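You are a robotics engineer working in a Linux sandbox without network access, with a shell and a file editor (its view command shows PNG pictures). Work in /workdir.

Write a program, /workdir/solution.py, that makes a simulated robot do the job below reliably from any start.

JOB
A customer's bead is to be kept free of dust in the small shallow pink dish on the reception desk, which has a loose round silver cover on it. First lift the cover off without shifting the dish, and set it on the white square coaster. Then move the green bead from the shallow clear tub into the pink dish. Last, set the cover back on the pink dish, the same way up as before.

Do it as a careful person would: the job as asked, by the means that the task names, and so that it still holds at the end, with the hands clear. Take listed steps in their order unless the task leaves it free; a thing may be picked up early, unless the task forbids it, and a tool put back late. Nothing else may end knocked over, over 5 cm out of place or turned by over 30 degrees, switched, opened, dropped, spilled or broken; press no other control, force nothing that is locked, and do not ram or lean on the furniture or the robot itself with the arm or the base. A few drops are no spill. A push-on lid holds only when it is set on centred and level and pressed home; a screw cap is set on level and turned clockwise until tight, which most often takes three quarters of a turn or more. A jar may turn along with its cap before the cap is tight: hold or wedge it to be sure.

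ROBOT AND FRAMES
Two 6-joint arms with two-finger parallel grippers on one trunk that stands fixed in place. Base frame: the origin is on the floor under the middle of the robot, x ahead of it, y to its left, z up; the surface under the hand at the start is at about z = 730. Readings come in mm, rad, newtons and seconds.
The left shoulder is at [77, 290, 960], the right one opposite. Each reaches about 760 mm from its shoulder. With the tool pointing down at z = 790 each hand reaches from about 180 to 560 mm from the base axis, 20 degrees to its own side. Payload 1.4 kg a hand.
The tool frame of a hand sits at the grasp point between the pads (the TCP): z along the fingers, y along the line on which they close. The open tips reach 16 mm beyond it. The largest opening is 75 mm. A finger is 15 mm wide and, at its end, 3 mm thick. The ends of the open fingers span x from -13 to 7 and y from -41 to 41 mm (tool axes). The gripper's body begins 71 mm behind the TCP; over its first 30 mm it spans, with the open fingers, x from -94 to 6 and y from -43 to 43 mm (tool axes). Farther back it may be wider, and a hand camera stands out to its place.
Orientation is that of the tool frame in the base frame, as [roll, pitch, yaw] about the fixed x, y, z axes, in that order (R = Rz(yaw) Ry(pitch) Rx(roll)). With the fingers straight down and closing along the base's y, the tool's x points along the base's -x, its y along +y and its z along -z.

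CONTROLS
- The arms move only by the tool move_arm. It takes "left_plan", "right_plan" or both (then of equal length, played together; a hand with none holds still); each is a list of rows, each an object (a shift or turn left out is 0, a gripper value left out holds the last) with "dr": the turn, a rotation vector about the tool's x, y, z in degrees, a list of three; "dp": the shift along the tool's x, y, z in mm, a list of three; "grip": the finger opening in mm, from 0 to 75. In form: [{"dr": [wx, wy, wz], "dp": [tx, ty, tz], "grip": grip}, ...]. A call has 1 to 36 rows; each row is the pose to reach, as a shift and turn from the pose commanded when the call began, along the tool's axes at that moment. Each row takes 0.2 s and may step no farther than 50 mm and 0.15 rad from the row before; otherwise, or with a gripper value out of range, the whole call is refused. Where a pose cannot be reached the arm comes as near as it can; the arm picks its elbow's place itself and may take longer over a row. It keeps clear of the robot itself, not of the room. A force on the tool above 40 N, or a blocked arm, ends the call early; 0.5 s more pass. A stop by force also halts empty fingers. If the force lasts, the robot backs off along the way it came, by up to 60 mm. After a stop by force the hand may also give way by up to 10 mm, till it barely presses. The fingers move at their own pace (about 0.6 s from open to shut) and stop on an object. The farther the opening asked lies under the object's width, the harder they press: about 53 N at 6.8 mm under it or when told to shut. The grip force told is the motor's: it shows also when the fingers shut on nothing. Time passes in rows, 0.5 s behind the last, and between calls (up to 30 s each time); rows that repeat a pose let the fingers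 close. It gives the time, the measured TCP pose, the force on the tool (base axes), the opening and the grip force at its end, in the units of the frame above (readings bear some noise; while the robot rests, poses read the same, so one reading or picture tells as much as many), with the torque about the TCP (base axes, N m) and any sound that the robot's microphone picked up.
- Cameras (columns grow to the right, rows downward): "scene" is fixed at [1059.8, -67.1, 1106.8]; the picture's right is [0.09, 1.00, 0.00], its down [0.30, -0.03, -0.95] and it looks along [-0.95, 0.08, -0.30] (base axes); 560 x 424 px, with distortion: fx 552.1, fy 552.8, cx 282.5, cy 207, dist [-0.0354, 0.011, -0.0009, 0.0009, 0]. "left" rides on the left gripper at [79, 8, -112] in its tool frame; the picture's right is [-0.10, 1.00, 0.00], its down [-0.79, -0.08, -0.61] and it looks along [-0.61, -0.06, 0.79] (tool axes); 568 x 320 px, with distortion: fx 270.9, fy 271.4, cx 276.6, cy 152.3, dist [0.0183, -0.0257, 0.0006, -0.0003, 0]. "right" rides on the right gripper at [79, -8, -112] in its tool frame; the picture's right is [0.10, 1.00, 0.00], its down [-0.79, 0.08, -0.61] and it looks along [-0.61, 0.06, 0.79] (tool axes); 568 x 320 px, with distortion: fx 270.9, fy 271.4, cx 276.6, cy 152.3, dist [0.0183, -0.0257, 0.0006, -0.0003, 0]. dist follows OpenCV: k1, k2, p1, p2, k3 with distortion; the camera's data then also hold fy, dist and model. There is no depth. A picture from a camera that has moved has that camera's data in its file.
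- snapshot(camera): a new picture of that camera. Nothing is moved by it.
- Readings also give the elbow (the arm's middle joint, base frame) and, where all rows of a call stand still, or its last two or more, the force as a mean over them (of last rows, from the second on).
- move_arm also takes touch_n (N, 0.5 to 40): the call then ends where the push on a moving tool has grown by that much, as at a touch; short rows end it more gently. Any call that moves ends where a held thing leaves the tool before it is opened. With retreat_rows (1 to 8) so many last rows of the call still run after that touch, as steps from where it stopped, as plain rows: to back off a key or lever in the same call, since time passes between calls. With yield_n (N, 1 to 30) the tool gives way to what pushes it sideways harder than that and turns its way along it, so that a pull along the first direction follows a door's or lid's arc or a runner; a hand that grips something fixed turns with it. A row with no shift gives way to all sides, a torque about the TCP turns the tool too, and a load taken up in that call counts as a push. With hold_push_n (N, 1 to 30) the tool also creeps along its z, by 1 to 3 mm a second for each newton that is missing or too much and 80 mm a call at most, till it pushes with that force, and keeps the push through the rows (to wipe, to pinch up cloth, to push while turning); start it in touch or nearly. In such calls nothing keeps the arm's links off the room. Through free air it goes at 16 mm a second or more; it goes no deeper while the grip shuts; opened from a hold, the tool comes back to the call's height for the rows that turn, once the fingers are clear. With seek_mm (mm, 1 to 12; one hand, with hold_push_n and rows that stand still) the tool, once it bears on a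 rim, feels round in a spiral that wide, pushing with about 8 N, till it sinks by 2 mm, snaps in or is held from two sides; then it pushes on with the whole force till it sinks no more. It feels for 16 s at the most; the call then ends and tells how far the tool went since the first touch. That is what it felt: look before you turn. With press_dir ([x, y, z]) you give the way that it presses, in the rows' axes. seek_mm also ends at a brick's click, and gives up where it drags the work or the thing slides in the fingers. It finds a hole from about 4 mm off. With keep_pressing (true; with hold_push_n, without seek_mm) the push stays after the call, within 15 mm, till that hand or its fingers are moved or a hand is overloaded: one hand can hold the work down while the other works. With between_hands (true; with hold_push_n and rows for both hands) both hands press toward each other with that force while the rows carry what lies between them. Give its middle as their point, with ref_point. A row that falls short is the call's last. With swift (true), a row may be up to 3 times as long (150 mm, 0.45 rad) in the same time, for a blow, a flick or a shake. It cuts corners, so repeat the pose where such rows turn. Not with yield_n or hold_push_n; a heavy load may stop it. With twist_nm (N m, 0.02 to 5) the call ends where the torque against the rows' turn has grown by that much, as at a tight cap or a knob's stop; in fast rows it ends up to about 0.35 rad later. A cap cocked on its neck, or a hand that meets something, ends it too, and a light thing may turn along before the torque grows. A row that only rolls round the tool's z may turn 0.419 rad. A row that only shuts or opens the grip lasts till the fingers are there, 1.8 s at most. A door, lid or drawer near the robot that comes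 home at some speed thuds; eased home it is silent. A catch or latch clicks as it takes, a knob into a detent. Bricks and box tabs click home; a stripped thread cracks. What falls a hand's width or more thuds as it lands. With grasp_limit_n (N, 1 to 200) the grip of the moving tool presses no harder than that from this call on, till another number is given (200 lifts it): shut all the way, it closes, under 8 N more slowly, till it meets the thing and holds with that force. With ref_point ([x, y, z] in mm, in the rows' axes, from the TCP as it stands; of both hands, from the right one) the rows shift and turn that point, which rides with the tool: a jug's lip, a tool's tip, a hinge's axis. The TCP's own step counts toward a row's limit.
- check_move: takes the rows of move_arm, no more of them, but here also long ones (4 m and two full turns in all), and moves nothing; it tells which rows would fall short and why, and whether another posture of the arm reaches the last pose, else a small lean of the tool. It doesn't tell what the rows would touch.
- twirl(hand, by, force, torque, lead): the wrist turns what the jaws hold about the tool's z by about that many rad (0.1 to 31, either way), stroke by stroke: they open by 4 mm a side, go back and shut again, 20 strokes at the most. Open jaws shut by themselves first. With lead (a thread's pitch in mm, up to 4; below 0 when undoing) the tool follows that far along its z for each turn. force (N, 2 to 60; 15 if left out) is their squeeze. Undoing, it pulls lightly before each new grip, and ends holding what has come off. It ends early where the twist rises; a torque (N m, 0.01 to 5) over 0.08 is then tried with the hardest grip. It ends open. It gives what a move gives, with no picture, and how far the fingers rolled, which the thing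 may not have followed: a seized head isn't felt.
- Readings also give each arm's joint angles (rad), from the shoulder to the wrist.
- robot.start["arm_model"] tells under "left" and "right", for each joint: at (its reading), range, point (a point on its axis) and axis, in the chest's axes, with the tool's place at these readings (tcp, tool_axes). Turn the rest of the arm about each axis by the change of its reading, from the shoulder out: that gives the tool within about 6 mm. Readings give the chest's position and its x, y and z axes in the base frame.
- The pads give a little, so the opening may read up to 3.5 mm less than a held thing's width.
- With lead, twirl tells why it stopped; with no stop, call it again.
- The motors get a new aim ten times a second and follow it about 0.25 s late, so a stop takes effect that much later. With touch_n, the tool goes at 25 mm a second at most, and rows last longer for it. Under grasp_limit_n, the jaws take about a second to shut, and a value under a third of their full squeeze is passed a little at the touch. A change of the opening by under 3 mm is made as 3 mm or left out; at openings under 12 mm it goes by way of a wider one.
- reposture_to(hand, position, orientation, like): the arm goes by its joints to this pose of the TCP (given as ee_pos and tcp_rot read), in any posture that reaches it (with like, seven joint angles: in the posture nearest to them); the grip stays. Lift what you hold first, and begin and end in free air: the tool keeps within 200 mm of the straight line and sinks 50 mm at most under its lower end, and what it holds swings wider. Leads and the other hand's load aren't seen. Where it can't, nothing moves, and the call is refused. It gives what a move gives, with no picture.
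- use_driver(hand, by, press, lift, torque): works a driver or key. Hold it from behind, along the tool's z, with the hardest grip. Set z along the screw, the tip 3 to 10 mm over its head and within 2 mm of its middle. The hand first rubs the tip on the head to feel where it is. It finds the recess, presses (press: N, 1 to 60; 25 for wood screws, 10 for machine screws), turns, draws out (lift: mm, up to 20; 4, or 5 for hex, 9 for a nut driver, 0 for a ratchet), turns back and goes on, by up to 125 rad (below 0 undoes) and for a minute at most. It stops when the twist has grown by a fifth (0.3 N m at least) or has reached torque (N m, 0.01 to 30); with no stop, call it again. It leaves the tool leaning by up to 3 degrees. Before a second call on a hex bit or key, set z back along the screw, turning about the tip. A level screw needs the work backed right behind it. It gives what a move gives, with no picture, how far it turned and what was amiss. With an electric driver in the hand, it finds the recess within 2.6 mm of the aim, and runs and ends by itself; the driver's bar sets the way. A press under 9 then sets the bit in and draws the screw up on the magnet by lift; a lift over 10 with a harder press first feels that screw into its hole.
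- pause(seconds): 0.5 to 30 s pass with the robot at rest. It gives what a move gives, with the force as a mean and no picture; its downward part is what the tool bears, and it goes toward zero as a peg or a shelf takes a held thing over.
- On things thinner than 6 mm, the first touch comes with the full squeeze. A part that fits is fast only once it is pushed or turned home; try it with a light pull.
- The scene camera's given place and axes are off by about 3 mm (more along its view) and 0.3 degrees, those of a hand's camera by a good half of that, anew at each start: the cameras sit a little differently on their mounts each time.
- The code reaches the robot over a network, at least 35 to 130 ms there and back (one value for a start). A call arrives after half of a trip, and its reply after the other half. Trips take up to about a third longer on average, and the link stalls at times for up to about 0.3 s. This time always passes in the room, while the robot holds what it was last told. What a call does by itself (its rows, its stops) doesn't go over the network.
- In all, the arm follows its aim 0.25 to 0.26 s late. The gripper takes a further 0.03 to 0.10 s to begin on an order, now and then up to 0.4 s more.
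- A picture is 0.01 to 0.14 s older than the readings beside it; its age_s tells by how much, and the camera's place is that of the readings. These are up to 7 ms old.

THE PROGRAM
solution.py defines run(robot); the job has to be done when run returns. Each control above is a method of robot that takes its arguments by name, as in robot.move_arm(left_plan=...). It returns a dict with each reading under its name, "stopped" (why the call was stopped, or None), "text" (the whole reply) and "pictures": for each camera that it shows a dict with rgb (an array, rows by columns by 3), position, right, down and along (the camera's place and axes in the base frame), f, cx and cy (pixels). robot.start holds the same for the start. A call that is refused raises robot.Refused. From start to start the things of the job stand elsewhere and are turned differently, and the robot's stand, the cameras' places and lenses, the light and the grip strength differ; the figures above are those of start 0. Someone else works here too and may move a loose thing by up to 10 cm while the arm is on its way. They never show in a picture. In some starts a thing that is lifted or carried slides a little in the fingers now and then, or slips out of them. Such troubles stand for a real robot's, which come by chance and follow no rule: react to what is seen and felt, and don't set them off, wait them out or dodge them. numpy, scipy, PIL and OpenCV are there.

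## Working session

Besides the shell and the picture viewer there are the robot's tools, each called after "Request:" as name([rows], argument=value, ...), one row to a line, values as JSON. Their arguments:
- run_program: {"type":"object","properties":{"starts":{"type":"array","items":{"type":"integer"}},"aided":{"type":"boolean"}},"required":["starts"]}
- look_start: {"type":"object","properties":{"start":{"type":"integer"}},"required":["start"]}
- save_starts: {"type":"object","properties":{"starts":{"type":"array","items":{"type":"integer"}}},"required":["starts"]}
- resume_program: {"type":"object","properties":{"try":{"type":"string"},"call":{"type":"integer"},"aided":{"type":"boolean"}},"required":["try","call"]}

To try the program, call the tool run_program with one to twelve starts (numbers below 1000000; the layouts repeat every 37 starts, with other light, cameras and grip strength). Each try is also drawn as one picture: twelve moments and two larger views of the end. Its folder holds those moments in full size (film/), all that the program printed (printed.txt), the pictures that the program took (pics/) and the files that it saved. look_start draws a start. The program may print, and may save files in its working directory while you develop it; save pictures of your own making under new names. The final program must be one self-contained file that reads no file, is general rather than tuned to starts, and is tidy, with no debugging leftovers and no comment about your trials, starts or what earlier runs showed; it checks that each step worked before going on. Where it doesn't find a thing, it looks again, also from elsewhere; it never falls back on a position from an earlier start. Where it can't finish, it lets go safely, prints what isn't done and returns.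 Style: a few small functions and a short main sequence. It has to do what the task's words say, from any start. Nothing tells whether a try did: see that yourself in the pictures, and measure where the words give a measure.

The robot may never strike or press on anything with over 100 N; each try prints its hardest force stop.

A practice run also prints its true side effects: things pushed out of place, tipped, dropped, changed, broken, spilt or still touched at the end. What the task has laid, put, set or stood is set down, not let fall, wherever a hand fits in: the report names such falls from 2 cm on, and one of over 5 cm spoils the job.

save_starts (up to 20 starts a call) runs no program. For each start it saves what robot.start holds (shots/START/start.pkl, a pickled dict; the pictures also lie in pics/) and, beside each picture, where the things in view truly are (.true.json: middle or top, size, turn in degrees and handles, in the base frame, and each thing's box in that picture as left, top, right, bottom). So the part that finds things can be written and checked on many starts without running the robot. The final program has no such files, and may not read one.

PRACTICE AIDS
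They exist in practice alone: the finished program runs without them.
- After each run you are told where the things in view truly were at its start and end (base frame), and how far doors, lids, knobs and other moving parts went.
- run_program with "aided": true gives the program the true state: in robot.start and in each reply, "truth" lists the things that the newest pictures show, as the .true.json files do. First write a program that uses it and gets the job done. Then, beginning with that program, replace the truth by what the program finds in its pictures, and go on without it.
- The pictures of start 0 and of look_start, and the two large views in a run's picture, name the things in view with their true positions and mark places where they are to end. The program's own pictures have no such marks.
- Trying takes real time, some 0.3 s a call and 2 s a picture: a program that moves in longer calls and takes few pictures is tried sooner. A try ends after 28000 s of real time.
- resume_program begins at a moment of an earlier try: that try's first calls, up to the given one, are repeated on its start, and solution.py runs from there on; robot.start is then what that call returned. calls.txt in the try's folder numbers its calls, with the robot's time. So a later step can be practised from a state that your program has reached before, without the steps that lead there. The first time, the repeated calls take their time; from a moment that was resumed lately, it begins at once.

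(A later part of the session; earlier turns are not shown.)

```bash
cd /workdir/dev && cat build.sh && ./build.sh && wc -l ../solution.py && sed -n 1,330p ../solution.py
```

```text
#!/bin/bash
cd /workdir/dev
cat p1_vision.py p2_arm.py p3_hand.py p4_job.py > core.py
cat core.py "$@" > ../solution.py
python3 -m py_compile ../solution.py && wc -l core.py
803 core.py
803 ../solution.py
"""Lift the cover onto the coaster, move the bead into the dish, and cover the dish again.

Things are found by fitting their outlines to pictures. The hands' readings are some millimetres
and degrees off, so every grasp and every setting down is steered by that hand's own camera.
Lengths are in mm, angles in rad.
"""
from contextlib import suppress
from dataclasses import dataclass, field, replace
from functools import partial
from itertools import dropwhile, product

import cv2
import numpy as np
from scipy import ndimage
from scipy.spatial.transform import Rotation

DEG = np.pi / 180
UP = np.array([0.0, 0.0, 1.0])
DESK_Z = 730.0
DESK_AREA = np.array([[220.0, -370.0], [720.0, 370.0]])  # corners of the part that is searched
DISH_HEIGHT, DISH_FLOOR, COASTER_HEIGHT, TUB_HEIGHT, TUB_FLOOR = 22.0, 4.0, 4.0, 37.0, 4.0


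# ---------------------------------------------------------------- shapes

def turn(vector):
    return cv2.Rodrigues(np.asarray(vector, float))[0]


def spin_of(axes):
    return Rotation.from_matrix(axes).as_rotvec()


def tipped(axis):
    """The least turn that takes the vertical to this axis."""
    return turn(np.cross(UP, axis) / np.sinc(np.arccos(min(axis[2], 1)) / np.pi))


def flat(vector):
    return float(np.hypot(vector[0], vector[1]))


def rings(*profile, count=64):
    angle = np.arange(count) * 2 * np.pi / count
    return np.vstack([np.c_[r * np.cos(angle), r * np.sin(angle), np.full(count, z)] for r, z in profile])


def corners(half, heights):
    return np.array(list(product((-half, half), (-half, half), heights)), float)


def rounded_cube(side, radius):
    ball = rings(*[(radius * np.cos(a), radius * np.sin(a)) for a in np.linspace(-90, 90, 7) * DEG], count=12)
    return (corners(side / 2 - radius, (radius, side - radius))[:, None] + ball).reshape(-1, 3)


@dataclass(eq=False)
class Shape:
    """A thing's model, with its origin in the middle of its foot."""
    name: str
    tint: str  # the picture channel that is higher inside its outline than outside
    contrast: float  # the least step in that channel that counts as an edge
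    match: float  # the least share of its outline that has to lie on edges
    parts: list  # convex point sets; earlier ones hide later ones
    bleed: float = 0.0  # by how many pixels its edges show outside its true outline
    shiny: tuple = ()  # the parts whose outline may be a step either way
    rests: tuple = (0,)  # heights over the desk at which it is sought
    yaws: tuple = (0,)  # turns at which it is sought, in degrees
    tilts: tuple = (0,)  # and tilts
    sway: float = 1e-4  # how far it may well be tilted besides
    grip_height: float = 0.0
    grip_width: float = 0.0
    grip_gap: float = 0.0  # the opening with which the fingers come and go


COVER = Shape("cover", "dark", 0.07, 0.58,
              [rings((8.3, 18), (10, 20.4), (10, 23), (8.1, 26.7), (5, 27)), rings((27.1, 8)), rings((34, 5))],
              shiny=(0, 1), rests=(COASTER_HEIGHT, DISH_HEIGHT), sway=2 * DEG,
              grip_height=19.5, grip_width=20, grip_gap=40)
LEANING_COVER = replace(COVER, shiny=(0, 1, 2), rests=(19,), sway=5 * DEG,
                        yaws=tuple(range(0, 360, 20)), tilts=(23, 38))
BEAD = Shape("bead", "green", 0.06, 0.7, [rounded_cube(16, 2.5)], bleed=-0.55, rests=(TUB_FLOOR,), yaws=(-30, 0, 30),
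             grip_height=11.5, grip_width=15.3, grip_gap=27)
DISH = Shape("dish", "pink", 0.06, 0.8, [rings((29.8, 0), (31.9, 21), (31.9, DISH_HEIGHT))], bleed=0.45)
COASTER = Shape("coaster", "light", 0.035, 0.7, [corners(50, (COASTER_HEIGHT,))], yaws=tuple(range(0, 90, 10)))


@dataclass(eq=False)
class Sighting:
    """Where a thing is, as one camera has it."""
    shape: Shape
    foot: np.ndarray
    spin: np.ndarray = field(default_factory=lambda: np.zeros(3))  # its rotation vector
    lean: np.ndarray = field(default_factory=lambda: np.zeros(2))  # of the camera about x and y, against its reading
    match: float = 0.0  # share of the outline in view that lies on an edge
    shown: float = 0.0  # share of the outline that is in view
    score: float = 0.0

    @property
    def axes(self):
        return turn(self.spin)

    @property
    def tilt(self):
        return np.arccos(min(self.axes[2, 2], 1))

    @property
    def handle(self):
        return self.place(self.shape.grip_height * UP)

    def place(self, points):
        return self.foot + points @ self.axes.T

    def vector(self):
        return np.r_[self.foot, self.spin, self.lean]

    def at(self, vector):
        return replace(self, foot=vector[:3], spin=vector[3:6], lean=vector[6:])


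# ---------------------------------------------------------------- seeing

class View:
    """One picture, with its colours taken relative to the desk's."""

    def __init__(self, picture, pivot=None, lean=(0, 0), desk_z=DESK_Z, doubt=(0.3 * DEG, 3.0)):
        self.eye = np.array(picture["position"], float)
        self.axes = np.array([picture["right"], picture["down"], picture["along"]], float)
        self.focal = np.array([picture["f"], picture.get("fy", picture["f"])])
        self.centre = np.array([picture["cx"], picture["cy"]])
        self.dist = np.array(picture.get("dist", np.zeros(5)), float)
        self.pivot = self.eye if pivot is None else pivot
        self.lean, self.desk_z = np.array(lean, float), desk_z
        self.lean_doubt, self.z_doubt = doubt
        rgb = np.asarray(picture["rgb"], np.float32)
        self.clear = np.ones(rgb.shape[:2], np.uint8)
        red, green, blue = np.moveaxis(rgb / self.desk_colour(rgb), 2, 0)
        light = (red + green + blue) / 3
        self.tints = {"light": light, "dark": -light, "green": np.maximum(green - np.maximum(red, blue), 0),
                      "pink": np.maximum(red - green - np.maximum(green - blue, 0), 0)}

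    def desk_colour(self, rgb):
        pixels = self.project(desk_grid(10, self.desk_z).reshape(-1, 3))
        column, row = np.round(pixels[self.sees(pixels)]).astype(int).T
        colours = rgb[row, column] if len(row) > 50 else rgb.reshape(-1, 3)
        order = np.argsort(colours.sum(1))
        return np.maximum(np.median(colours[order[len(order) // 2:]], axis=0), 1)

    def project(self, points, lean=None):
        lean = turn([*(self.lean if lean is None else lean), 0])
        local = ((points - self.pivot) @ lean.T + self.pivot - self.eye) @ self.axes.T
        xy = local[..., :2] / np.maximum(local[..., 2:], 1)
        r2 = np.minimum((xy ** 2).sum(-1, keepdims=True), 2)
        k1, k2, p1, p2, k3 = self.dist
        tangential = np.array([p2, p1])
        xy = xy * (1 + r2 * (k1 + r2 * (k2 + r2 * k3)) + 2 * (xy @ tangential)[..., None]) + r2 * tangential
        return np.clip(xy * self.focal + self.centre, -5000, 5000)

    def sees(self, pixels):
        return ndimage.map_coordinates(self.clear, [pixels[..., 1], pixels[..., 0]], order=0) > 0

    def sample(self, tint, pixels):
        return ndimage.map_coordinates(self.tints[tint], [pixels[..., 1], pixels[..., 0]], order=1, mode="nearest")

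    def hide(self, points, lean=None):
        """Leave what lies behind the hull of these points out of all later fits."""
        hull = cv2.convexHull(np.round(self.project(points, lean)).astype(np.int32))
        cv2.fillConvexPoly(self.clear, hull, 0)
        cv2.polylines(self.clear, [hull], True, 0, 3)


def desk_grid(step, z):
    x, y = np.meshgrid(*[np.arange(low, high, step) for low, high in DESK_AREA.T], indexing="ij")
    return np.stack([x, y, np.full_like(x, z)], -1)


def outline(view, thing):
    """Model points along the thing's outline, their normals in the picture, which are in view, and their parts."""
    points, normals, shown, owners, nearer = [], [], [], [], []
    for index, part in enumerate(thing.shape.parts):
        pixels = view.project(thing.place(part), thing.lean)
        loop = cv2.convexHull(pixels.astype(np.float32), returnPoints=False).ravel()
        loop = np.r_[loop, loop[0]]
        sides = np.diff(pixels[loop], axis=0)
        lengths = np.linalg.norm(sides, axis=1) + 1e-9
        run = np.r_[0, np.cumsum(lengths)]
        count = int(np.clip(run[-1] / 3, 24, 140))
        stops = (np.arange(count) + 0.5) * run[-1] / count
        side = np.searchsorted(run, stops) - 1
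        points.append(np.stack([np.interp(stops, run, axis) for axis in part[loop].T], 1))
        normals.append(sides[side, ::-1] * [1, -1] / lengths[side, None])
        spots = view.project(thing.place(points[-1]), thing.lean)
        free = [all(cv2.pointPolygonTest(hull, tuple(spot), True) < -2 for hull in nearer) for spot in spots]
        shown.append(view.sees(spots + 2 * normals[-1]) & view.sees(spots - 2 * normals[-1]) & free)
        owners.append(np.full(count, index))
        nearer.append(pixels[loop].astype(np.float32))
    return np.vstack(points), np.vstack(normals), np.concatenate(shown), np.concatenate(owners)


def edges(view, shape, pixels, normals, owners, reach):
    """How far along each normal the shape's tint falls off most, and by how many times its least contrast."""
    steps = np.arange(-reach - 2, reach + 2.1, 0.5)
    lines = pixels[:, None] + steps[:, None] * normals[:, None]
    along = normals[:, None, ::-1] * [1, -1]
    values = np.mean([view.sample(shape.tint, lines + k * along) for k in (-1, 0, 1)], axis=0)
    fall = -6 * ndimage.gaussian_filter1d(values, 1.5, axis=1, order=1, mode="nearest") * view.sees(lines)
    fall = np.where(np.isin(owners, shape.shiny)[:, None], np.abs(fall), fall)
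    peaks = (fall == ndimage.maximum_filter1d(fall, 3, axis=1)) & (np.abs(steps) <= reach)
    worth = peaks * np.clip(fall, 0, 4 * shape.contrast) * np.exp(-0.5 * (steps / reach) ** 2)
    best = np.clip(worth.argmax(1), 1, len(steps) - 2)
    before, top, after = (fall[np.arange(len(best)), best + k] for k in (-1, 0, 1))
    shift = steps[best] + np.clip(0.25 * (after - before) / np.maximum(2 * top - before - after, 1e-6), -0.3, 0.3)
    return shift - shape.bleed, (worth.max(1) > 0) * np.maximum(top, 0) / shape.contrast


def fit(view, guess, prior, spread, slack):
    """Move a guess that is off by about `slack` until its outline lies on the picture's edges."""
    nudges = np.diag([0.05] * 3 + [5e-4] * 5)
    widest = slack * view.focal[0] / np.linalg.norm(guess.foot - view.eye)
    thing = guess
    for share in (1, 0.7, 0.5, 0, 0, 0):
        reach = round(max(share * widest, 2))
        points, normals, shown, owners = outline(view, thing)
        if shown.sum() < 8:
            return replace(thing, match=0.0, shown=0.0, score=0.0)
        points, normals, owners = points[shown], normals[shown], owners[shown]
        pixels = view.project(thing.place(points), thing.lean)
        shift, strength = edges(view, thing.shape, pixels, normals, owners, reach)
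        vector = thing.vector()
        moved = [thing.at(vector + nudge) for nudge in nudges]
        slopes = np.stack([((view.project(m.place(points), m.lean) - pixels) * normals).sum(1) for m in moved], 1)
        slopes /= nudges.diagonal()
        miss, noise = shift, 0.35 * reach
        for scale in (1.0, 0.5, 0.3, 0.3):
            weighted = slopes.T * (strength > 1) / (1 + (miss / (scale * reach)) ** 2) ** 2 / noise ** 2
            step = np.linalg.solve(weighted @ slopes + np.diag(spread ** -2.0),
                                   weighted @ shift + (prior - vector) / spread ** 2)
            miss = shift - slopes @ step
        thing = thing.at(vector + step)
    on_edge = (strength > 1) & (np.abs(miss) < 1)
    strain = (((thing.vector() - prior) / spread) ** 2).sum()
    score = np.mean(on_edge * np.minimum(strength, 4) ** 0.25) * shown.mean() ** 0.3 - 0.008 * strain
    whole = all(on_edge[owners == part].mean() > 0.2 for part in set(owners) if np.sum(owners == part) >= 20)
    return replace(thing, match=on_edge.mean() * (whole and strain < 25), shown=shown.mean(), score=score)


def scan(view, guess, radius, step):
    """Slide a guess's outline over its level; gives the places where it meets the most edges, with their worth."""
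    shape = guess.shape
    points, normals, _, owners = outline(view, guess)
    chosen = np.linspace(0, len(points) - 1, min(len(points), 60)).astype(int)
    span = np.arange(-radius, radius + 0.1, step)
    shifts = np.stack(np.meshgrid(span, span, [0.0], indexing="ij"), -1)[:, :, 0]
    inside = np.all((guess.foot + shifts)[..., :2] >= DESK_AREA[0], -1) & np.all(
        (guess.foot + shifts)[..., :2] <= DESK_AREA[1], -1)
    pixels = view.project(guess.place(points[chosen]) + shifts[inside][:, None], guess.lean)
    blur = max(0.45 * step * view.focal[0] / np.linalg.norm(guess.foot - view.eye), 1.0)
    column, row = np.moveaxis(np.clip(np.round(pixels), 0, np.array(view.clear.shape[::-1]) - 1).astype(int), -1, 0)
    down, right = np.gradient(cv2.GaussianBlur(view.tints[shape.tint], (0, 0), blur))
    fall = -2.5 * blur * (right[row, column] * normals[chosen, 0] + down[row, column] * normals[chosen, 1])
    fall = np.where(np.isin(owners[chosen], shape.shiny), np.abs(fall), fall)
    free = cv2.erode(view.clear, np.ones((5, 5)), borderValue=0)[row, column]
    worth = np.zeros(inside.shape)
    worth[inside] = (np.clip(fall / shape.contrast, -1, 3) * free).sum(1) / np.sqrt(free.sum(1) + 10)
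    peaks = (worth == ndimage.maximum_filter(worth, 3)) & (worth > 0)
    return [(worth[i, j], replace(guess, foot=guess.foot + shifts[i, j])) for i, j in np.argwhere(peaks)]


def locate(view, guesses, radius, least=0.25, strictness=1.0):
    """The best sighting within `radius` of any of the guesses that shows at least `least` of its outline."""
    if not guesses:
        return None
    step = float(np.clip(radius / 12, 1.5, 5))
    spread = np.r_[50, 50, view.z_doubt, [guesses[0].shape.sway] * 2, 1, [view.lean_doubt] * 2]
    rises = np.linspace(-2, 2, 2 * round(view.z_doubt / step) + 3)[1:-1] * view.z_doubt
    guesses = [replace(guess, lean=view.lean) for guess in guesses]
    seeds = [(worth, seed, guess) for guess in guesses for rise in rises
             for worth, seed in scan(view, replace(guess, foot=guess.foot + rise * UP), radius, step)]
    seeds = sorted(seeds, key=lambda seed: -seed[0])[:8 + min(len(guesses), 15)]
    fits = [fit(view, seed, np.r_[seed.foot[:2], guess.vector()[2:]], spread, step + 1.5) for _, seed, guess in seeds]
    fits = [one for one in fits if one.match >= strictness * one.shape.match and one.shown >= least]
    return max(fits, key=lambda one: one.score, default=None)


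def lying(shape, foot):
    """The ways in which a thing may lie at a place on the desk."""
    return [Sighting(shape, foot + rest * UP, spin_of(turn(yaw * DEG * UP) @ turn([0, tilt * DEG, 0])))
            for rest, yaw, tilt in product(shape.rests, shape.yaws, shape.tilts)]


def locate_anywhere(view, shape):
    spots = desk_grid(120, view.desk_z).reshape(-1, 3) + [60, 60, 0]
    spots = [spot for spot in spots if view.sees(view.project(spot + corners(40, (0,)))).any()]
    return locate(view, [guess for spot in spots for guess in lying(shape, spot)], 60, least=0.4)


def locate_near(view, shape, place, radius):
    """A thing around a place; the cover may also lean on something there."""
    for model in (COVER, LEANING_COVER) if shape.name == COVER.name else (shape,):
        thing = locate(view, lying(model, np.r_[place[:2], view.desk_z]), radius, least=0.6)
        if thing:
            return thing


def track(view, thing, radius=18):
    """A thing that is expected close to its last sighting, where it may be largely hidden."""
    return locate(view, [thing], radius, least=0.15, strictness=0.75)


def hide_behind(view, thing):
    points = np.vstack(thing.shape.parts)
    view.hide(thing.place(np.vstack([points, points * [1, 1, 0]])), thing.lean)


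def holds_bead(view, dish):
    mouth = rings(*[(radius, DISH_HEIGHT - 2) for radius in range(4, 26, 3)], count=40)
    return np.mean(view.sample("green", view.project(dish.place(mouth), dish.lean)) > BEAD.contrast) > 0.04


def covers(view, base, height, tolerance):
    """Whether the cover lies level on the middle of this thing."""
    cover = locate(view, [Sighting(COVER, base.foot + height * UP)], 24)
    if cover is None or cover.tilt > 7 * DEG:
        return False
    hide_behind(view, cover)
    base = track(view, base)
    if base is None:
        return False
    offset, ray = cover.foot - base.foot - height * UP, cover.foot - view.eye
    return flat(offset - ray * offset[2] / ray[2]) < tolerance and abs(offset[2]) < 5
```

```bash
cd /workdir && sed -n 330,830p solution.py
```

```text
    return flat(offset - ray * offset[2] / ray[2]) < tolerance and abs(offset[2]) < 5


# ---------------------------------------------------------------- moving

PINCH = np.array([-2.0, 0.0, 10.0])  # where things are held, in tool axes
JOINTS = [0, 1, 3, 4, 5, 6]  # those that move
SHOULDER, ELBOW, WRIST = [1], [2], [3, 4]  # among them
FRICTION = np.array([6, 16, 7, 6, 8, 6]) * 1e-3  # first guess of how far each joint trails its command
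LEAST_BEND = 0.75  # of the elbow; a straighter arm can't be steered finely
POSE_UNITS = np.array([1, 1, 1, 200, 200, 200])  # weighs a turn against a shift


class Trouble(Exception):
    """A step did not go as planned."""


def between(start, end):
    """The shift and turn from one pose (point, axes) to another."""
    return np.r_[end[0] - start[0], spin_of(end[1] @ start[1].T)]


def shifted(pose, change):
    return pose[0] + change[:3], turn(change[3:]) @ pose[1]


def tool_axes(heading, pitch):
    """Fingers down, closing across the heading, and pitched forward along it."""
    return turn(heading * UP) @ turn([0, -pitch, 0]) @ np.diag([-1.0, 1.0, -1.0])


class Arm:
    """One arm, moved by the pose of its pinch point."""

    def __init__(self, robot, side):
        self.robot, self.side = robot, side
        self.model = {key: np.array(value) for key, value in robot.start["arm_model"][side].items()}
        self.chest = np.array(robot.start["chest position"])
        self.lag = np.array([-FRICTION, FRICTION])  # of each joint, turning backward and forward
        self.read(robot.start)
        self.aim = self.pose

    @property
    def pose(self):
        return self.pinch, self.axes

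    def read(self, reply):
        self.axes = Rotation.from_euler("xyz", reply[self.side + "_tcp_rot"]).as_matrix()
        self.pinch = reply[self.side + "_ee_pos"] + self.axes @ PINCH
        self.angles = np.array(reply[self.side + "_joint angles"])[JOINTS]
        self.opening = reply[self.side + "_opening"]

    def heading(self, point):
        x, y, _ = point - self.chest - self.model["point"][0]
        return np.arctan2(y, x)

    def chain(self, angles):
        """The pose at these joint angles, and how it changes with each of them."""
        axes, origin, hinges = np.eye(3), self.chest, []
        for joint, angle in zip(JOINTS, angles):
            axis, point = self.model["axis"][joint], self.model["point"][joint]
            hinges.append((axes @ axis, axes @ point + origin))
            swing = turn(axis * (angle - self.model["at"][joint]))
            axes, origin = axes @ swing, origin + axes @ (point - swing @ point)
        pinch = origin + axes @ (self.model["tcp"] + PINCH @ self.model["tool_axes"])
        jacobian = np.array([np.r_[np.cross(axis, pinch - point), axis] for axis, point in hinges]).T
        return (pinch, axes @ self.model["tool_axes"].T), jacobian

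    def solve(self, pose, angles):
        """The joint angles, going on from the given ones, that come nearest to a pose."""
        low, high = self.model["range"][JOINTS].T + [[0.05], [-0.05]]
        for _ in range(12):
            here, jacobian = self.chain(angles)
            slopes = jacobian * POSE_UNITS[:, None]
            swing = np.linalg.solve(slopes.T @ slopes + 25 * np.eye(6), slopes.T @ (between(here, pose) * POSE_UNITS))
            angles = np.clip(angles + swing / max(1, 2 * abs(swing).max()), low, high)
            if abs(swing).max() < 5e-3:
                break
        return angles

    def reaches(self, point, axes):
        angles = self.solve((point, axes), self.model["at"][JOINTS])
        miss = between(self.chain(angles)[0], (point, axes))
        return angles[ELBOW] > LEAST_BEND and np.linalg.norm(miss * POSE_UNITS) < 2

    def send(self, poses, grip=None, **options):
        """Play commanded poses as the rows of one call."""
        point, axes = last = self.aim
        rows = []
        for pose in poses:
            step = between(last, pose)
            last = shifted(last, step / max(1, np.linalg.norm(step[:3]) / 45, np.linalg.norm(step[3:]) / 0.14))
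            rows.append({"dp": (axes.T @ (last[0] - last[1] @ PINCH - point) + PINCH).tolist(),
                         "dr": (spin_of(axes.T @ last[1]) / DEG).tolist(),
                         **({} if grip is None else {"grip": float(grip)})})
        reply = self.robot.move_arm(**{self.side + "_plan": rows}, **options)
        self.read(reply)
        self.aim = self.pose if reply["stopped"] else last
        if reply["stopped"]:
            raise Trouble(f"the {self.side} arm was stopped ({reply['stopped']})")

    def grip(self, opening, **options):
        self.send([self.aim] * 5, opening, **options)

    def follow(self, path):
        """Go through joint angles, each command leading by what friction takes and easing off at the end."""
        lead = rest = self.lag.mean(0)
        commands = []
        for swing, angles in zip(np.diff(path, axis=0) * (len(path) - 1), path[1:]):
            lead = np.select([swing < -1e-3, swing > 1e-3], self.lag, lead)
            commands.append(angles + lead)
        self.send([self.chain(angles)[0] for angles in commands + commands[-1:] * 2 + [path[-1] + rest]])
        trailing = np.clip(commands[-1] - self.angles, -0.03, 0.03)
        for joint in np.flatnonzero((abs(swing) > 3e-3) & ((self.angles - path[0]) * np.sign(swing) > 2e-3)):
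            way = int(swing[joint] > 0)
            self.lag[way, joint] += 0.25 * (trailing[joint] - self.lag[way, joint])

    def glide(self, point, axes, pace=25.0):
        """Go straight to a pose, by about `pace` in each row."""
        change = between(self.pose, (point, axes))
        count = int(np.clip(np.ceil(max(np.linalg.norm(change[:3]) / pace, np.linalg.norm(change[3:]) / 0.07)), 1, 33))
        path = [self.angles]
        for row in range(count):
            path.append(self.solve(shifted(self.pose, change * (row + 1) / count), path[-1]))
        self.follow(path)

    def nudge(self, shift):
        """Shift by a few millimetres without the elbow, which moves in jerks; the tool leans a little for it."""
        joints = WRIST + SHOULDER * int(abs(shift[2]) > 0.8)
        swing = np.zeros(6)
        swing[joints] = np.linalg.solve(self.chain(self.angles)[1][:len(joints), joints], shift[:len(joints)])
        self.follow(np.linspace(self.angles, self.angles + swing, 2 + int(np.linalg.norm(shift))))

    def settle(self, point, axes, tolerance):
        for _ in range(4):
            miss = between(self.pose, (point, axes))
            distance = np.linalg.norm(miss[:3])
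            if distance > 5 or np.linalg.norm(miss[3:]) > 2.5 * DEG:
                self.glide(point, axes, np.clip(distance / 10, 1, 12))
            elif flat(miss) > tolerance or abs(miss[2]) > 1.5 * tolerance:
                self.nudge(miss[:3])
            else:
                return


# ---------------------------------------------------------------- handling

# One finger in tool axes, with y counted from its pad: its tip, and a hull around all of it.
FINGERTIP = np.array([[5.5, 0.15, 14.75], [5.5, 2.95, 14.75], [-5.6, 0.15, 14.75], [-5.6, 2.95, 14.75],
                      [6.5, 0.15, -5.25], [6.5, 5.7, -5.25], [-22.5, 0.15, -5.25], [-22.5, 8, -5.25]])
FINGER = np.vstack([FINGERTIP, [[6, 17, -25], [-45, 36, -45], [6, 32, -71], [6, -1, -71], [-90, -1, -71]]])
PALM = np.array(list(product((6, -94), (-70, 70), (-68, -90)))) - PINCH
VIEWPOINT = np.array([23.0, 0.0, -87.0])  # from a thing to where the pinch is for a good view of it, in tool axes
CARRY_HEIGHT = TUB_HEIGHT + 10  # of a carried thing's foot over the desk
HOVER = 25  # how far over a thing the hand takes aim
PITCHES = np.arange(18, 50, 3) * DEG  # the farther a place, the more the hand has to pitch to reach it
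SLACKS = (1, 1.3, 1.6, 2, 2.5)  # by which a tolerance is widened from one correction to the next
GRIP_FORCE = 30


class Hand(Arm):
    """An arm that grasps and sets down by what its camera shows."""

    def __init__(self, robot, side, places):
        super().__init__(robot, side)
        self.outward = 1 if side == "left" else -1
        self.places = places  # where each thing was last seen or let go, by its name
        view = View(robot.start["pictures"][side])
        self.camera = (view.eye - self.pinch) @ self.axes + self.mount_error(view), view.axes @ self.axes
        self.slant = np.zeros(3)  # how the hand leans against its reading, relative to the arm's heading
        self.desk_z = DESK_Z  # the desk's height by this arm's readings
        self.doubt = 3 * DEG, 6.0  # of these two
        self.load = None  # the held thing's shape, foot and axes in tool axes
        self.source = self.pose  # in which it was taken
        self.gap = 0  # the opening that frees it

    def fingers(self, points):
        return [(points + [0, self.opening / 2, 0]) * [1, side, 1] - PINCH for side in (-1, 1)]

    def mount_error(self, view):
        """How far the camera sits from its given place, by where it sees the fingertips."""
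        tips = Sighting(Shape("fingertips", "dark", 0.1, 0.35, self.fingers(FINGERTIP)), self.pinch, spin_of(self.axes))
        seen = fit(view, tips, tips.vector(), np.r_[3, 3, 3, [1e-4] * 5], 5)
        return (self.pinch - seen.foot) @ self.axes * (seen.match > tips.shape.match)

    @property
    def lean(self):
        return (turn(self.heading(self.pinch) * UP) @ self.slant)[:2]

    @property
    def true_axes(self):
        return turn([*-self.lean, 0]) @ self.axes

    def can_work(self, point, axes):
        """Whether the hand can come down to this pose, with reach to spare and its body clear of the desk."""
        body = point + np.vstack([PALM, self.camera[0]]) @ axes.T
        spare = turn(self.heading(point) * UP) @ [12, 0, 40]
        return body[:, 2].min() > self.desk_z + 42 and self.reaches(point + spare, axes)

    def look(self):
        picture = self.robot.snapshot(camera=self.side)["pictures"][self.side]
        right, down, along = self.camera[1] @ self.axes.T
        picture = dict(picture, position=self.pinch + self.axes @ self.camera[0], right=right, down=down, along=along)
        view = View(picture, self.pinch, self.lean, self.desk_z, self.doubt)
        for part in self.fingers(FINGER) + [PALM]:
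            view.hide(self.pinch + part @ self.axes.T, (0, 0))
        return view

    def learn(self, base):
        """Take the hand's lean and the desk's height from a thing that stands level on the desk."""
        self.slant = turn(-self.heading(self.pinch) * UP) @ np.r_[base.lean, 0]
        self.desk_z, self.doubt = base.foot[2], (1 * DEG, 3.0)

    def park(self):
        point = np.array([290.0, 250.0 * self.outward, DESK_Z + 200])
        if np.linalg.norm(point - self.pinch) > 20:
            self.glide(point, tool_axes(self.heading(point), 15 * DEG))

    def look_out(self, pitch):
        self.glide(np.array([300.0, 150.0 * self.outward, DESK_Z + 230]), tool_axes(0, pitch))
        view = self.look()
        self.park()
        return view

    def look_at(self, thing):
        point = np.r_[thing.foot[:2], self.desk_z + DISH_HEIGHT]
        for pitch in PITCHES:
            axes = tool_axes(self.heading(point), pitch)
            if self.reaches(point + axes @ VIEWPOINT, axes):
                self.glide(point + axes @ VIEWPOINT, axes)
                if self.opening < 70:
                    self.grip(75)
                return self.look()
        raise Trouble(f"the {thing.shape.name} is out of reach")

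    def inspect(self, thing):
        """Go and see a thing from close by; gives the sighting and the view."""
        for _ in range(4):
            view = self.look_at(thing)
            seen = locate_near(view, thing.shape, thing.foot, 42) or locate_anywhere(view, thing.shape)
            if seen is None:
                break
            self.places[thing.shape.name] = seen.foot
            if flat(seen.foot - thing.foot) < 25:
                return seen, view
            thing = seen
        raise Trouble(f"the {thing.shape.name} is not where it was")

    def rise(self, least=0):
        """Go straight up until the fingertips, or what they hold, clear all that lies around."""
        lowest = self.carried().foot[2] if self.load else self.pinch[2] - 10
        height = max(self.desk_z + CARRY_HEIGHT - lowest, least)
        if height > 0:
            self.glide(self.pinch + height * UP, self.axes, 2.5)

    def hold(self, thing):
        self.load = thing.shape, (thing.foot - self.pinch) @ self.true_axes, self.true_axes.T @ thing.axes

    def carried(self):
        shape, foot, axes = self.load
        return Sighting(shape, self.pinch + self.true_axes @ foot, spin_of(self.true_axes @ axes), self.lean)

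    def grips(self, shape):
        return -3 < self.opening - shape.grip_width < 1.2

    def pick(self, thing, axes):
        shape, axes = thing.shape, turn([*self.lean, 0]) @ axes
        self.gap = shape.grip_gap
        self.grip(self.gap)
        above = max(HOVER, self.desk_z + CARRY_HEIGHT + 10 - thing.handle[2]) * thing.axes[:, 2]
        for offset, tolerance in ((above, 1.8), (np.zeros(3), 1.0)):
            for slack in SLACKS:
                self.settle(thing.handle + offset, axes, tolerance)
                before, thing = thing, track(self.look(), thing)
                if thing is None or flat(thing.foot - before.foot) > 15:
                    raise Trouble(f"the {shape.name} is not where it was")
                if np.linalg.norm((thing.handle + offset - self.pinch) @ self.axes / [2, 1, 2]) < tolerance * slack:
                    break
            else:
                raise Trouble(f"the fingers could not be centred on the {shape.name}")
        self.grip(0, grasp_limit_n=GRIP_FORCE)
        if not self.grips(shape):
            raise Trouble(f"the fingers missed the {shape.name}")
        self.hold(thing)
        self.source = self.pose
        self.rise(10)

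    def upright(self, point):
        """Tool axes that hold the load level and are pitched toward a point."""
        axes = tipped(self.carried().axes[:, 2]).T @ self.axes
        return turn((self.heading(point) - np.arctan2(axes[1, 2], axes[0, 2])) * UP) @ axes

    def carry(self, foot, axes, tolerance):
        point = foot - turn([*-self.lean, 0]) @ axes @ self.load[1]
        if not self.reaches(point, axes):
            raise Trouble(f"the place for the {self.load[0].name} is out of reach")
        self.settle(point, axes, tolerance)
        if not self.grips(self.load[0]):
            raise Trouble(f"the {self.load[0].name} slipped")

    def watch_load(self, view):
        """See whether the load has slid in the fingers, and leave it out of the view."""
        before = self.carried()
        load = track(view, before, 8) or before
        if load.shape is BEAD:  # too little of it shows to tell its distance, so it is taken to slide straight down
            ray = load.foot - view.eye
            load = replace(load, foot=load.foot + ray * ((before.foot - load.foot)[:2] @ ray[:2]) / flat(ray) ** 2)
        hide_behind(view, load)
        self.hold(load)
        return load

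    def set_on(self, base, step):
        """Set the load on a base; gives the base's sighting, or None if it has gone."""
        axes = self.upright(base.foot)
        self.carry(np.r_[base.foot[:2], self.desk_z + CARRY_HEIGHT], axes, 4)
        for height, tolerance, radius in ((step.rim + HOVER, 3.0, 36), (step.seat + 3.5, step.play, 12)):
            for slack in SLACKS:
                self.carry(base.foot + height * UP, axes, tolerance)
                view = self.look()
                load = self.watch_load(view)
                base = track(view, base, radius)
                if base is None:
                    return None
                miss = base.foot + height * UP - load.foot
                if load.tilt > 4 * DEG * slack:
                    axes = self.upright(base.foot)
                elif flat(miss) < tolerance * slack and abs(miss[2]) < 2 * tolerance * slack:
                    break
            else:
                raise Trouble(f"the {load.shape.name} could not be centred on the {base.shape.name}")
        self.nudge(base.foot + step.seat * UP - load.foot)
        self.let_go()
        return base

    def let_go(self):
        if self.load:
            self.places[self.load[0].name] = self.carried().foot
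        self.load = None
        if self.opening < self.gap - 3:
            self.grip(self.gap)
            self.rise(HOVER)

    def put_back(self):
        """Lower the load to where it was taken, if the fingers still hold it."""
        self.grip(0)
        if self.grips(self.load[0]):
            self.rise()
            point, axes = self.source
            self.settle(np.r_[point[:2], max(self.pinch[2], point[2] + 10)], axes, 2)
            self.settle(point + 4 * UP, axes, 1)
            self.nudge(point - self.pinch)

    def withdraw(self):
        """Get out of the way with empty fingers, whatever has happened."""
        for may_put_back in (True, True, False):
            with suppress(Trouble, self.robot.Refused):
                if self.load and may_put_back:
                    self.put_back()
                self.let_go()
                self.rise()
                return self.park()


# ---------------------------------------------------------------- the job

@dataclass
class Step:
    words: str
    shape: Shape
    base: Shape
    seat: float  # height over the base's foot at which the thing comes to lie
    rim: float  # height of the base
    play: float  # how far from the base's middle it is brought

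    def done(self, view, base):
        if self.shape is BEAD:
            base = track(view, base)
            return base is not None and holds_bead(view, base)
        if self.base is DISH:
            return covers(view, base, self.seat, 3.5) and not holds_bead(view, base)
        return covers(view, base, self.seat, 12)


UNCOVER = Step("setting the cover on the coaster", COVER, COASTER, COASTER_HEIGHT, COASTER_HEIGHT, 3.0)
FILL = Step("moving the bead into the dish", BEAD, DISH, DISH_FLOOR, DISH_HEIGHT, 3.0)
CLOSE = Step("setting the cover back on the dish", COVER, DISH, DISH_HEIGHT, DISH_HEIGHT, 1.3)
STEPS = [UNCOVER, FILL, CLOSE]
ROUNDS = 8


def plan_grasp(hands, thing, base):
    """The hand and tool axes, as steep as can be, with which both the thing and its base are within reach."""
    for pitch, hand in product(PITCHES, sorted(hands, key=lambda hand: -hand.outward * (thing.foot + base.foot)[1])):
        if not hand.can_work(base.foot + 24 * UP, tool_axes(hand.heading(base.foot), pitch)):
            continue
        heading = hand.heading(thing.foot)
        if thing.shape is BEAD:
            turns = [(thing.spin[2] - heading + 45 * DEG) % (90 * DEG) - 45 * DEG]
        else:
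            turns = np.array([0, 30, -30, 60, -60, 90, -90]) * DEG
        for angle in turns:
            axes = tipped(thing.axes[:, 2]) @ tool_axes(heading + angle, pitch)
            if hand.can_work(thing.handle, axes):
                return hand, axes
    raise Trouble(f"no hand reaches both the {thing.shape.name} and the {base.shape.name}")


class Job:
    def __init__(self, robot):
        self.robot, self.places, self.failures = robot, {}, 0
        self.hands = [Hand(robot, side, self.places) for side in ("left", "right")]

    def overview(self):
        return View(self.robot.snapshot(camera="scene")["pictures"]["scene"])

    def search(self, shape):
        """A thing as the fixed camera or a free hand sees it from afar, or else the place where it was last."""
        looks = [self.overview] + [partial(hand.look_out, pitch * DEG)
                                   for pitch in (30, 10) for hand in self.hands if not hand.load]
        last = self.places.get(shape.name)
        for look in np.roll(looks, -(self.failures // 2)):
            view = look()
            thing = locate_anywhere(view, shape) or last is not None and locate_near(view, shape, last, 60)
            if thing:
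                return thing
        if last is None:
            raise Trouble(f"the {shape.name} was not found")
        return Sighting(shape, np.r_[last[:2], DESK_Z + shape.rests[0]])

    def transfer(self, step):
        base, thing = self.search(step.base), self.search(step.shape)
        hand = plan_grasp(self.hands, thing, base)[0]
        base, view = hand.inspect(base)
        hand.learn(base)
        if step is CLOSE and not holds_bead(view, base):
            raise Trouble("the bead does not show in the dish")
        if step.done(view, base):
            return
        thing = hand.inspect(thing)[0]
        hand.pick(thing, plan_grasp([hand], thing, base)[1])
        for _ in range(3):
            base = hand.set_on(base, step)
            if base:
                break
            hand.rise()
            base = self.search(step.base)
        if hand.load or not step.done(hand.look_at(base), base):
            raise Trouble(f"the {step.shape.name} is not in its place")

    def attempt(self, step):
        """Do a step unless it is done already, and get the hands clear; tells whether it is done."""
        try:
            self.transfer(step)
            return True
        except (Trouble, self.robot.Refused) as trouble:
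            print(f"While {step.words}: {trouble}.")
            self.failures += 1
            return False
        finally:
            self.withdraw()

    def withdraw(self):
        for hand in self.hands:
            hand.withdraw()


def run(robot):
    job = Job(robot)
    job.withdraw()
    for _ in range(ROUNDS):
        left = list(dropwhile(job.attempt, STEPS))
        if not left:
            return print("Done: the bead lies in the dish and the cover is back on it.")
    print("Not done: " + ", ".join(step.words for step in left) + ".")
```

```bash
cd /workdir/dev && cat p9_debug.py && ./build.sh p9_debug.py && ls /workdir /workdir/tries 2>/dev/null | head -60
```

```text
# ---------------------------------------------------------------- development log
import pickle, time, traceback
np.set_printoptions(precision=1, suppress=True, linewidth=220)
NAMES={'plug':'cover','resin mould':'dish','letter bead':'bead','blank coaster':'coaster','lidded tub':'tub'}
DBG=open('debug.txt','w')
def dprint(*a): print(*a,file=DBG,flush=True)
LOG=[]; TRUTH={}; STATE={'n':0,'held':None}
def note(r):
    for t in r.get('truth') or []:
        if t['name'] in NAMES:
            n=NAMES[t['name']]; p=np.r_[t['centre'][:2],t['foot_top_z'][0],t['yaw'],t['tilt'],t['centre'][2]]
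            if n in TRUTH and np.linalg.norm((p-TRUTH[n])[:3])>1.5: dprint('      truth',n,TRUTH[n],'->',p)
            TRUTH[n]=p
class Spy:
    def __init__(s,r): s.r=r; s.start=r.start; s.Refused=r.Refused; note(r.start)
    def snapshot(s,**k):
        r=s.r.snapshot(**k); STATE['n']+=1; note(r); dprint(f"  #{STATE['n']} snapshot",k['camera']); return r
    def move_arm(s,**k):
        r=s.r.move_arm(**k); STATE['n']+=1
        if r['stopped'] or 'sound' in r['text'] or 'thud' in r['text']: dprint('   REPLY',r['text'][:600].replace('\n',' ; '))
        return r
def wrap(owner,name,show):
    f=getattr(owner,name) if owner else globals()[name]
    def g(*a,**k):
        out=f(*a,**k); show(out,*a,**k); return out
    if owner: setattr(owner,name,g)
    else: globals()[name]=g
_init=View.__init__
def init(s,picture,*a,**k):
    _init(s,picture,*a,**k); s.entry=dict(n=STATE['n'],pic=picture,args=a,truth=dict(TRUTH),fits=[],clear=s.clear); LOG.append(s.entry)
View.__init__=init
def show_locate(f,view,guesses,radius,**k):
    if not guesses: return
    n=guesses[0].shape.name; n2=n+'(leaning)'*(guesses[0].shape is LEANING_COVER); g=guesses[0]
    view.entry['fits'].append(dict(name=n,guess=g.vector(),count=len(guesses),radius=radius,fit=None if f is None else f.vector(),match=f and f.match,clear=np.packbits(view.clear)))
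    if f is None: dprint(f'    {n2}: none (r{radius})'); return
    dprint(f'    {n2}: {f.foot} spin {f.spin/DEG} lean {f.lean/DEG} m{f.match:.2f} s{f.shown:.2f}', 'handle-pinch %s'%(f.handle-view.pivot) if f.shape.grip_height and np.linalg.norm(f.handle-view.pivot)<70 else '', 'err %s'%(f.foot-TRUTH[n][:3]) if n in TRUTH else '')
wrap(None,'locate',show_locate)
wrap(None,'holds_bead',lambda o,*a: dprint('    holds_bead',o))
wrap(None,'covers',lambda o,*a: dprint('    covers',o))
wrap(None,'plan_grasp',lambda o,*a: dprint('  plan',o[0].side,'pitch %.0f'%(np.arccos(-o[1][2,2])/DEG),'z',o[1][:,2]*10,'y',o[1][:,1]*10))
wrap(Arm,'settle',lambda o,a,p,A,t: dprint(f"  #{STATE['n']} settle miss",p-a.pinch))
wrap(Arm,'grip',lambda o,a,w,**k: dprint(f"  #{STATE['n']} grip {w:.0f} ->",a.opening,a.pinch) if w<41 else None)
wrap(Hand,'rise',lambda o,a,*k: dprint(f"  #{STATE['n']} rise",a.pinch,a.opening))
wrap(Hand,'mount_error',lambda o,a,v: dprint('mount',a.side,o))
wrap(Job,'attempt',lambda o,r,s: dprint('STEP',s.words,o))
MOVES=[]
_follow=Arm.follow
def follow(a,path):
    st=[f.name for f in traceback.extract_stack()]
    kind='nudge' if 'nudge' in st else 'glide'
    caller=[n for n in st if n not in('follow','nudge','glide','g')][-1]
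    m=dict(side=a.side,n=STATE['n']+1,target=a.chain(path[-1])[0],kind=kind,before=a.pose,q0=a.angles,lag=a.lag.copy(),caller=caller,held=bool(a.load))
    try: _follow(a,path)
    finally:
        m.update(after=a.pose,q1=a.angles); MOVES.append(m)
        if caller in('set_on','put_back'): dprint(f"  #{STATE['n']} down",m['target'][0]-m['before'][0],'miss',m['target'][0]-a.pinch)
Arm.follow=follow
_grip=Arm.grip
def grip(a,w,**k):
    p=a.pinch; _grip(a,w,**k)
    if w<41: dprint('     creep',a.pinch-p)
Arm.grip=grip
_print=print
def print(*a,**k):
    _print(*a,**k)
    if 'file' not in k: _print('>>>',*a,file=DBG,flush=True)
_run=run
def run(robot):
    try: _run(Spy(robot))
    except Exception: traceback.print_exc(); dprint(traceback.format_exc())
    finally:
        for e in LOG: e['clear']=np.packbits(e['clear'])
        pickle.dump(LOG,open('log.pkl','wb')); pickle.dump(MOVES,open('moves.pkl','wb'))
803 core.py
/workdir:
__pycache__
dev
pics
runs
shots
solution.py
start0
```

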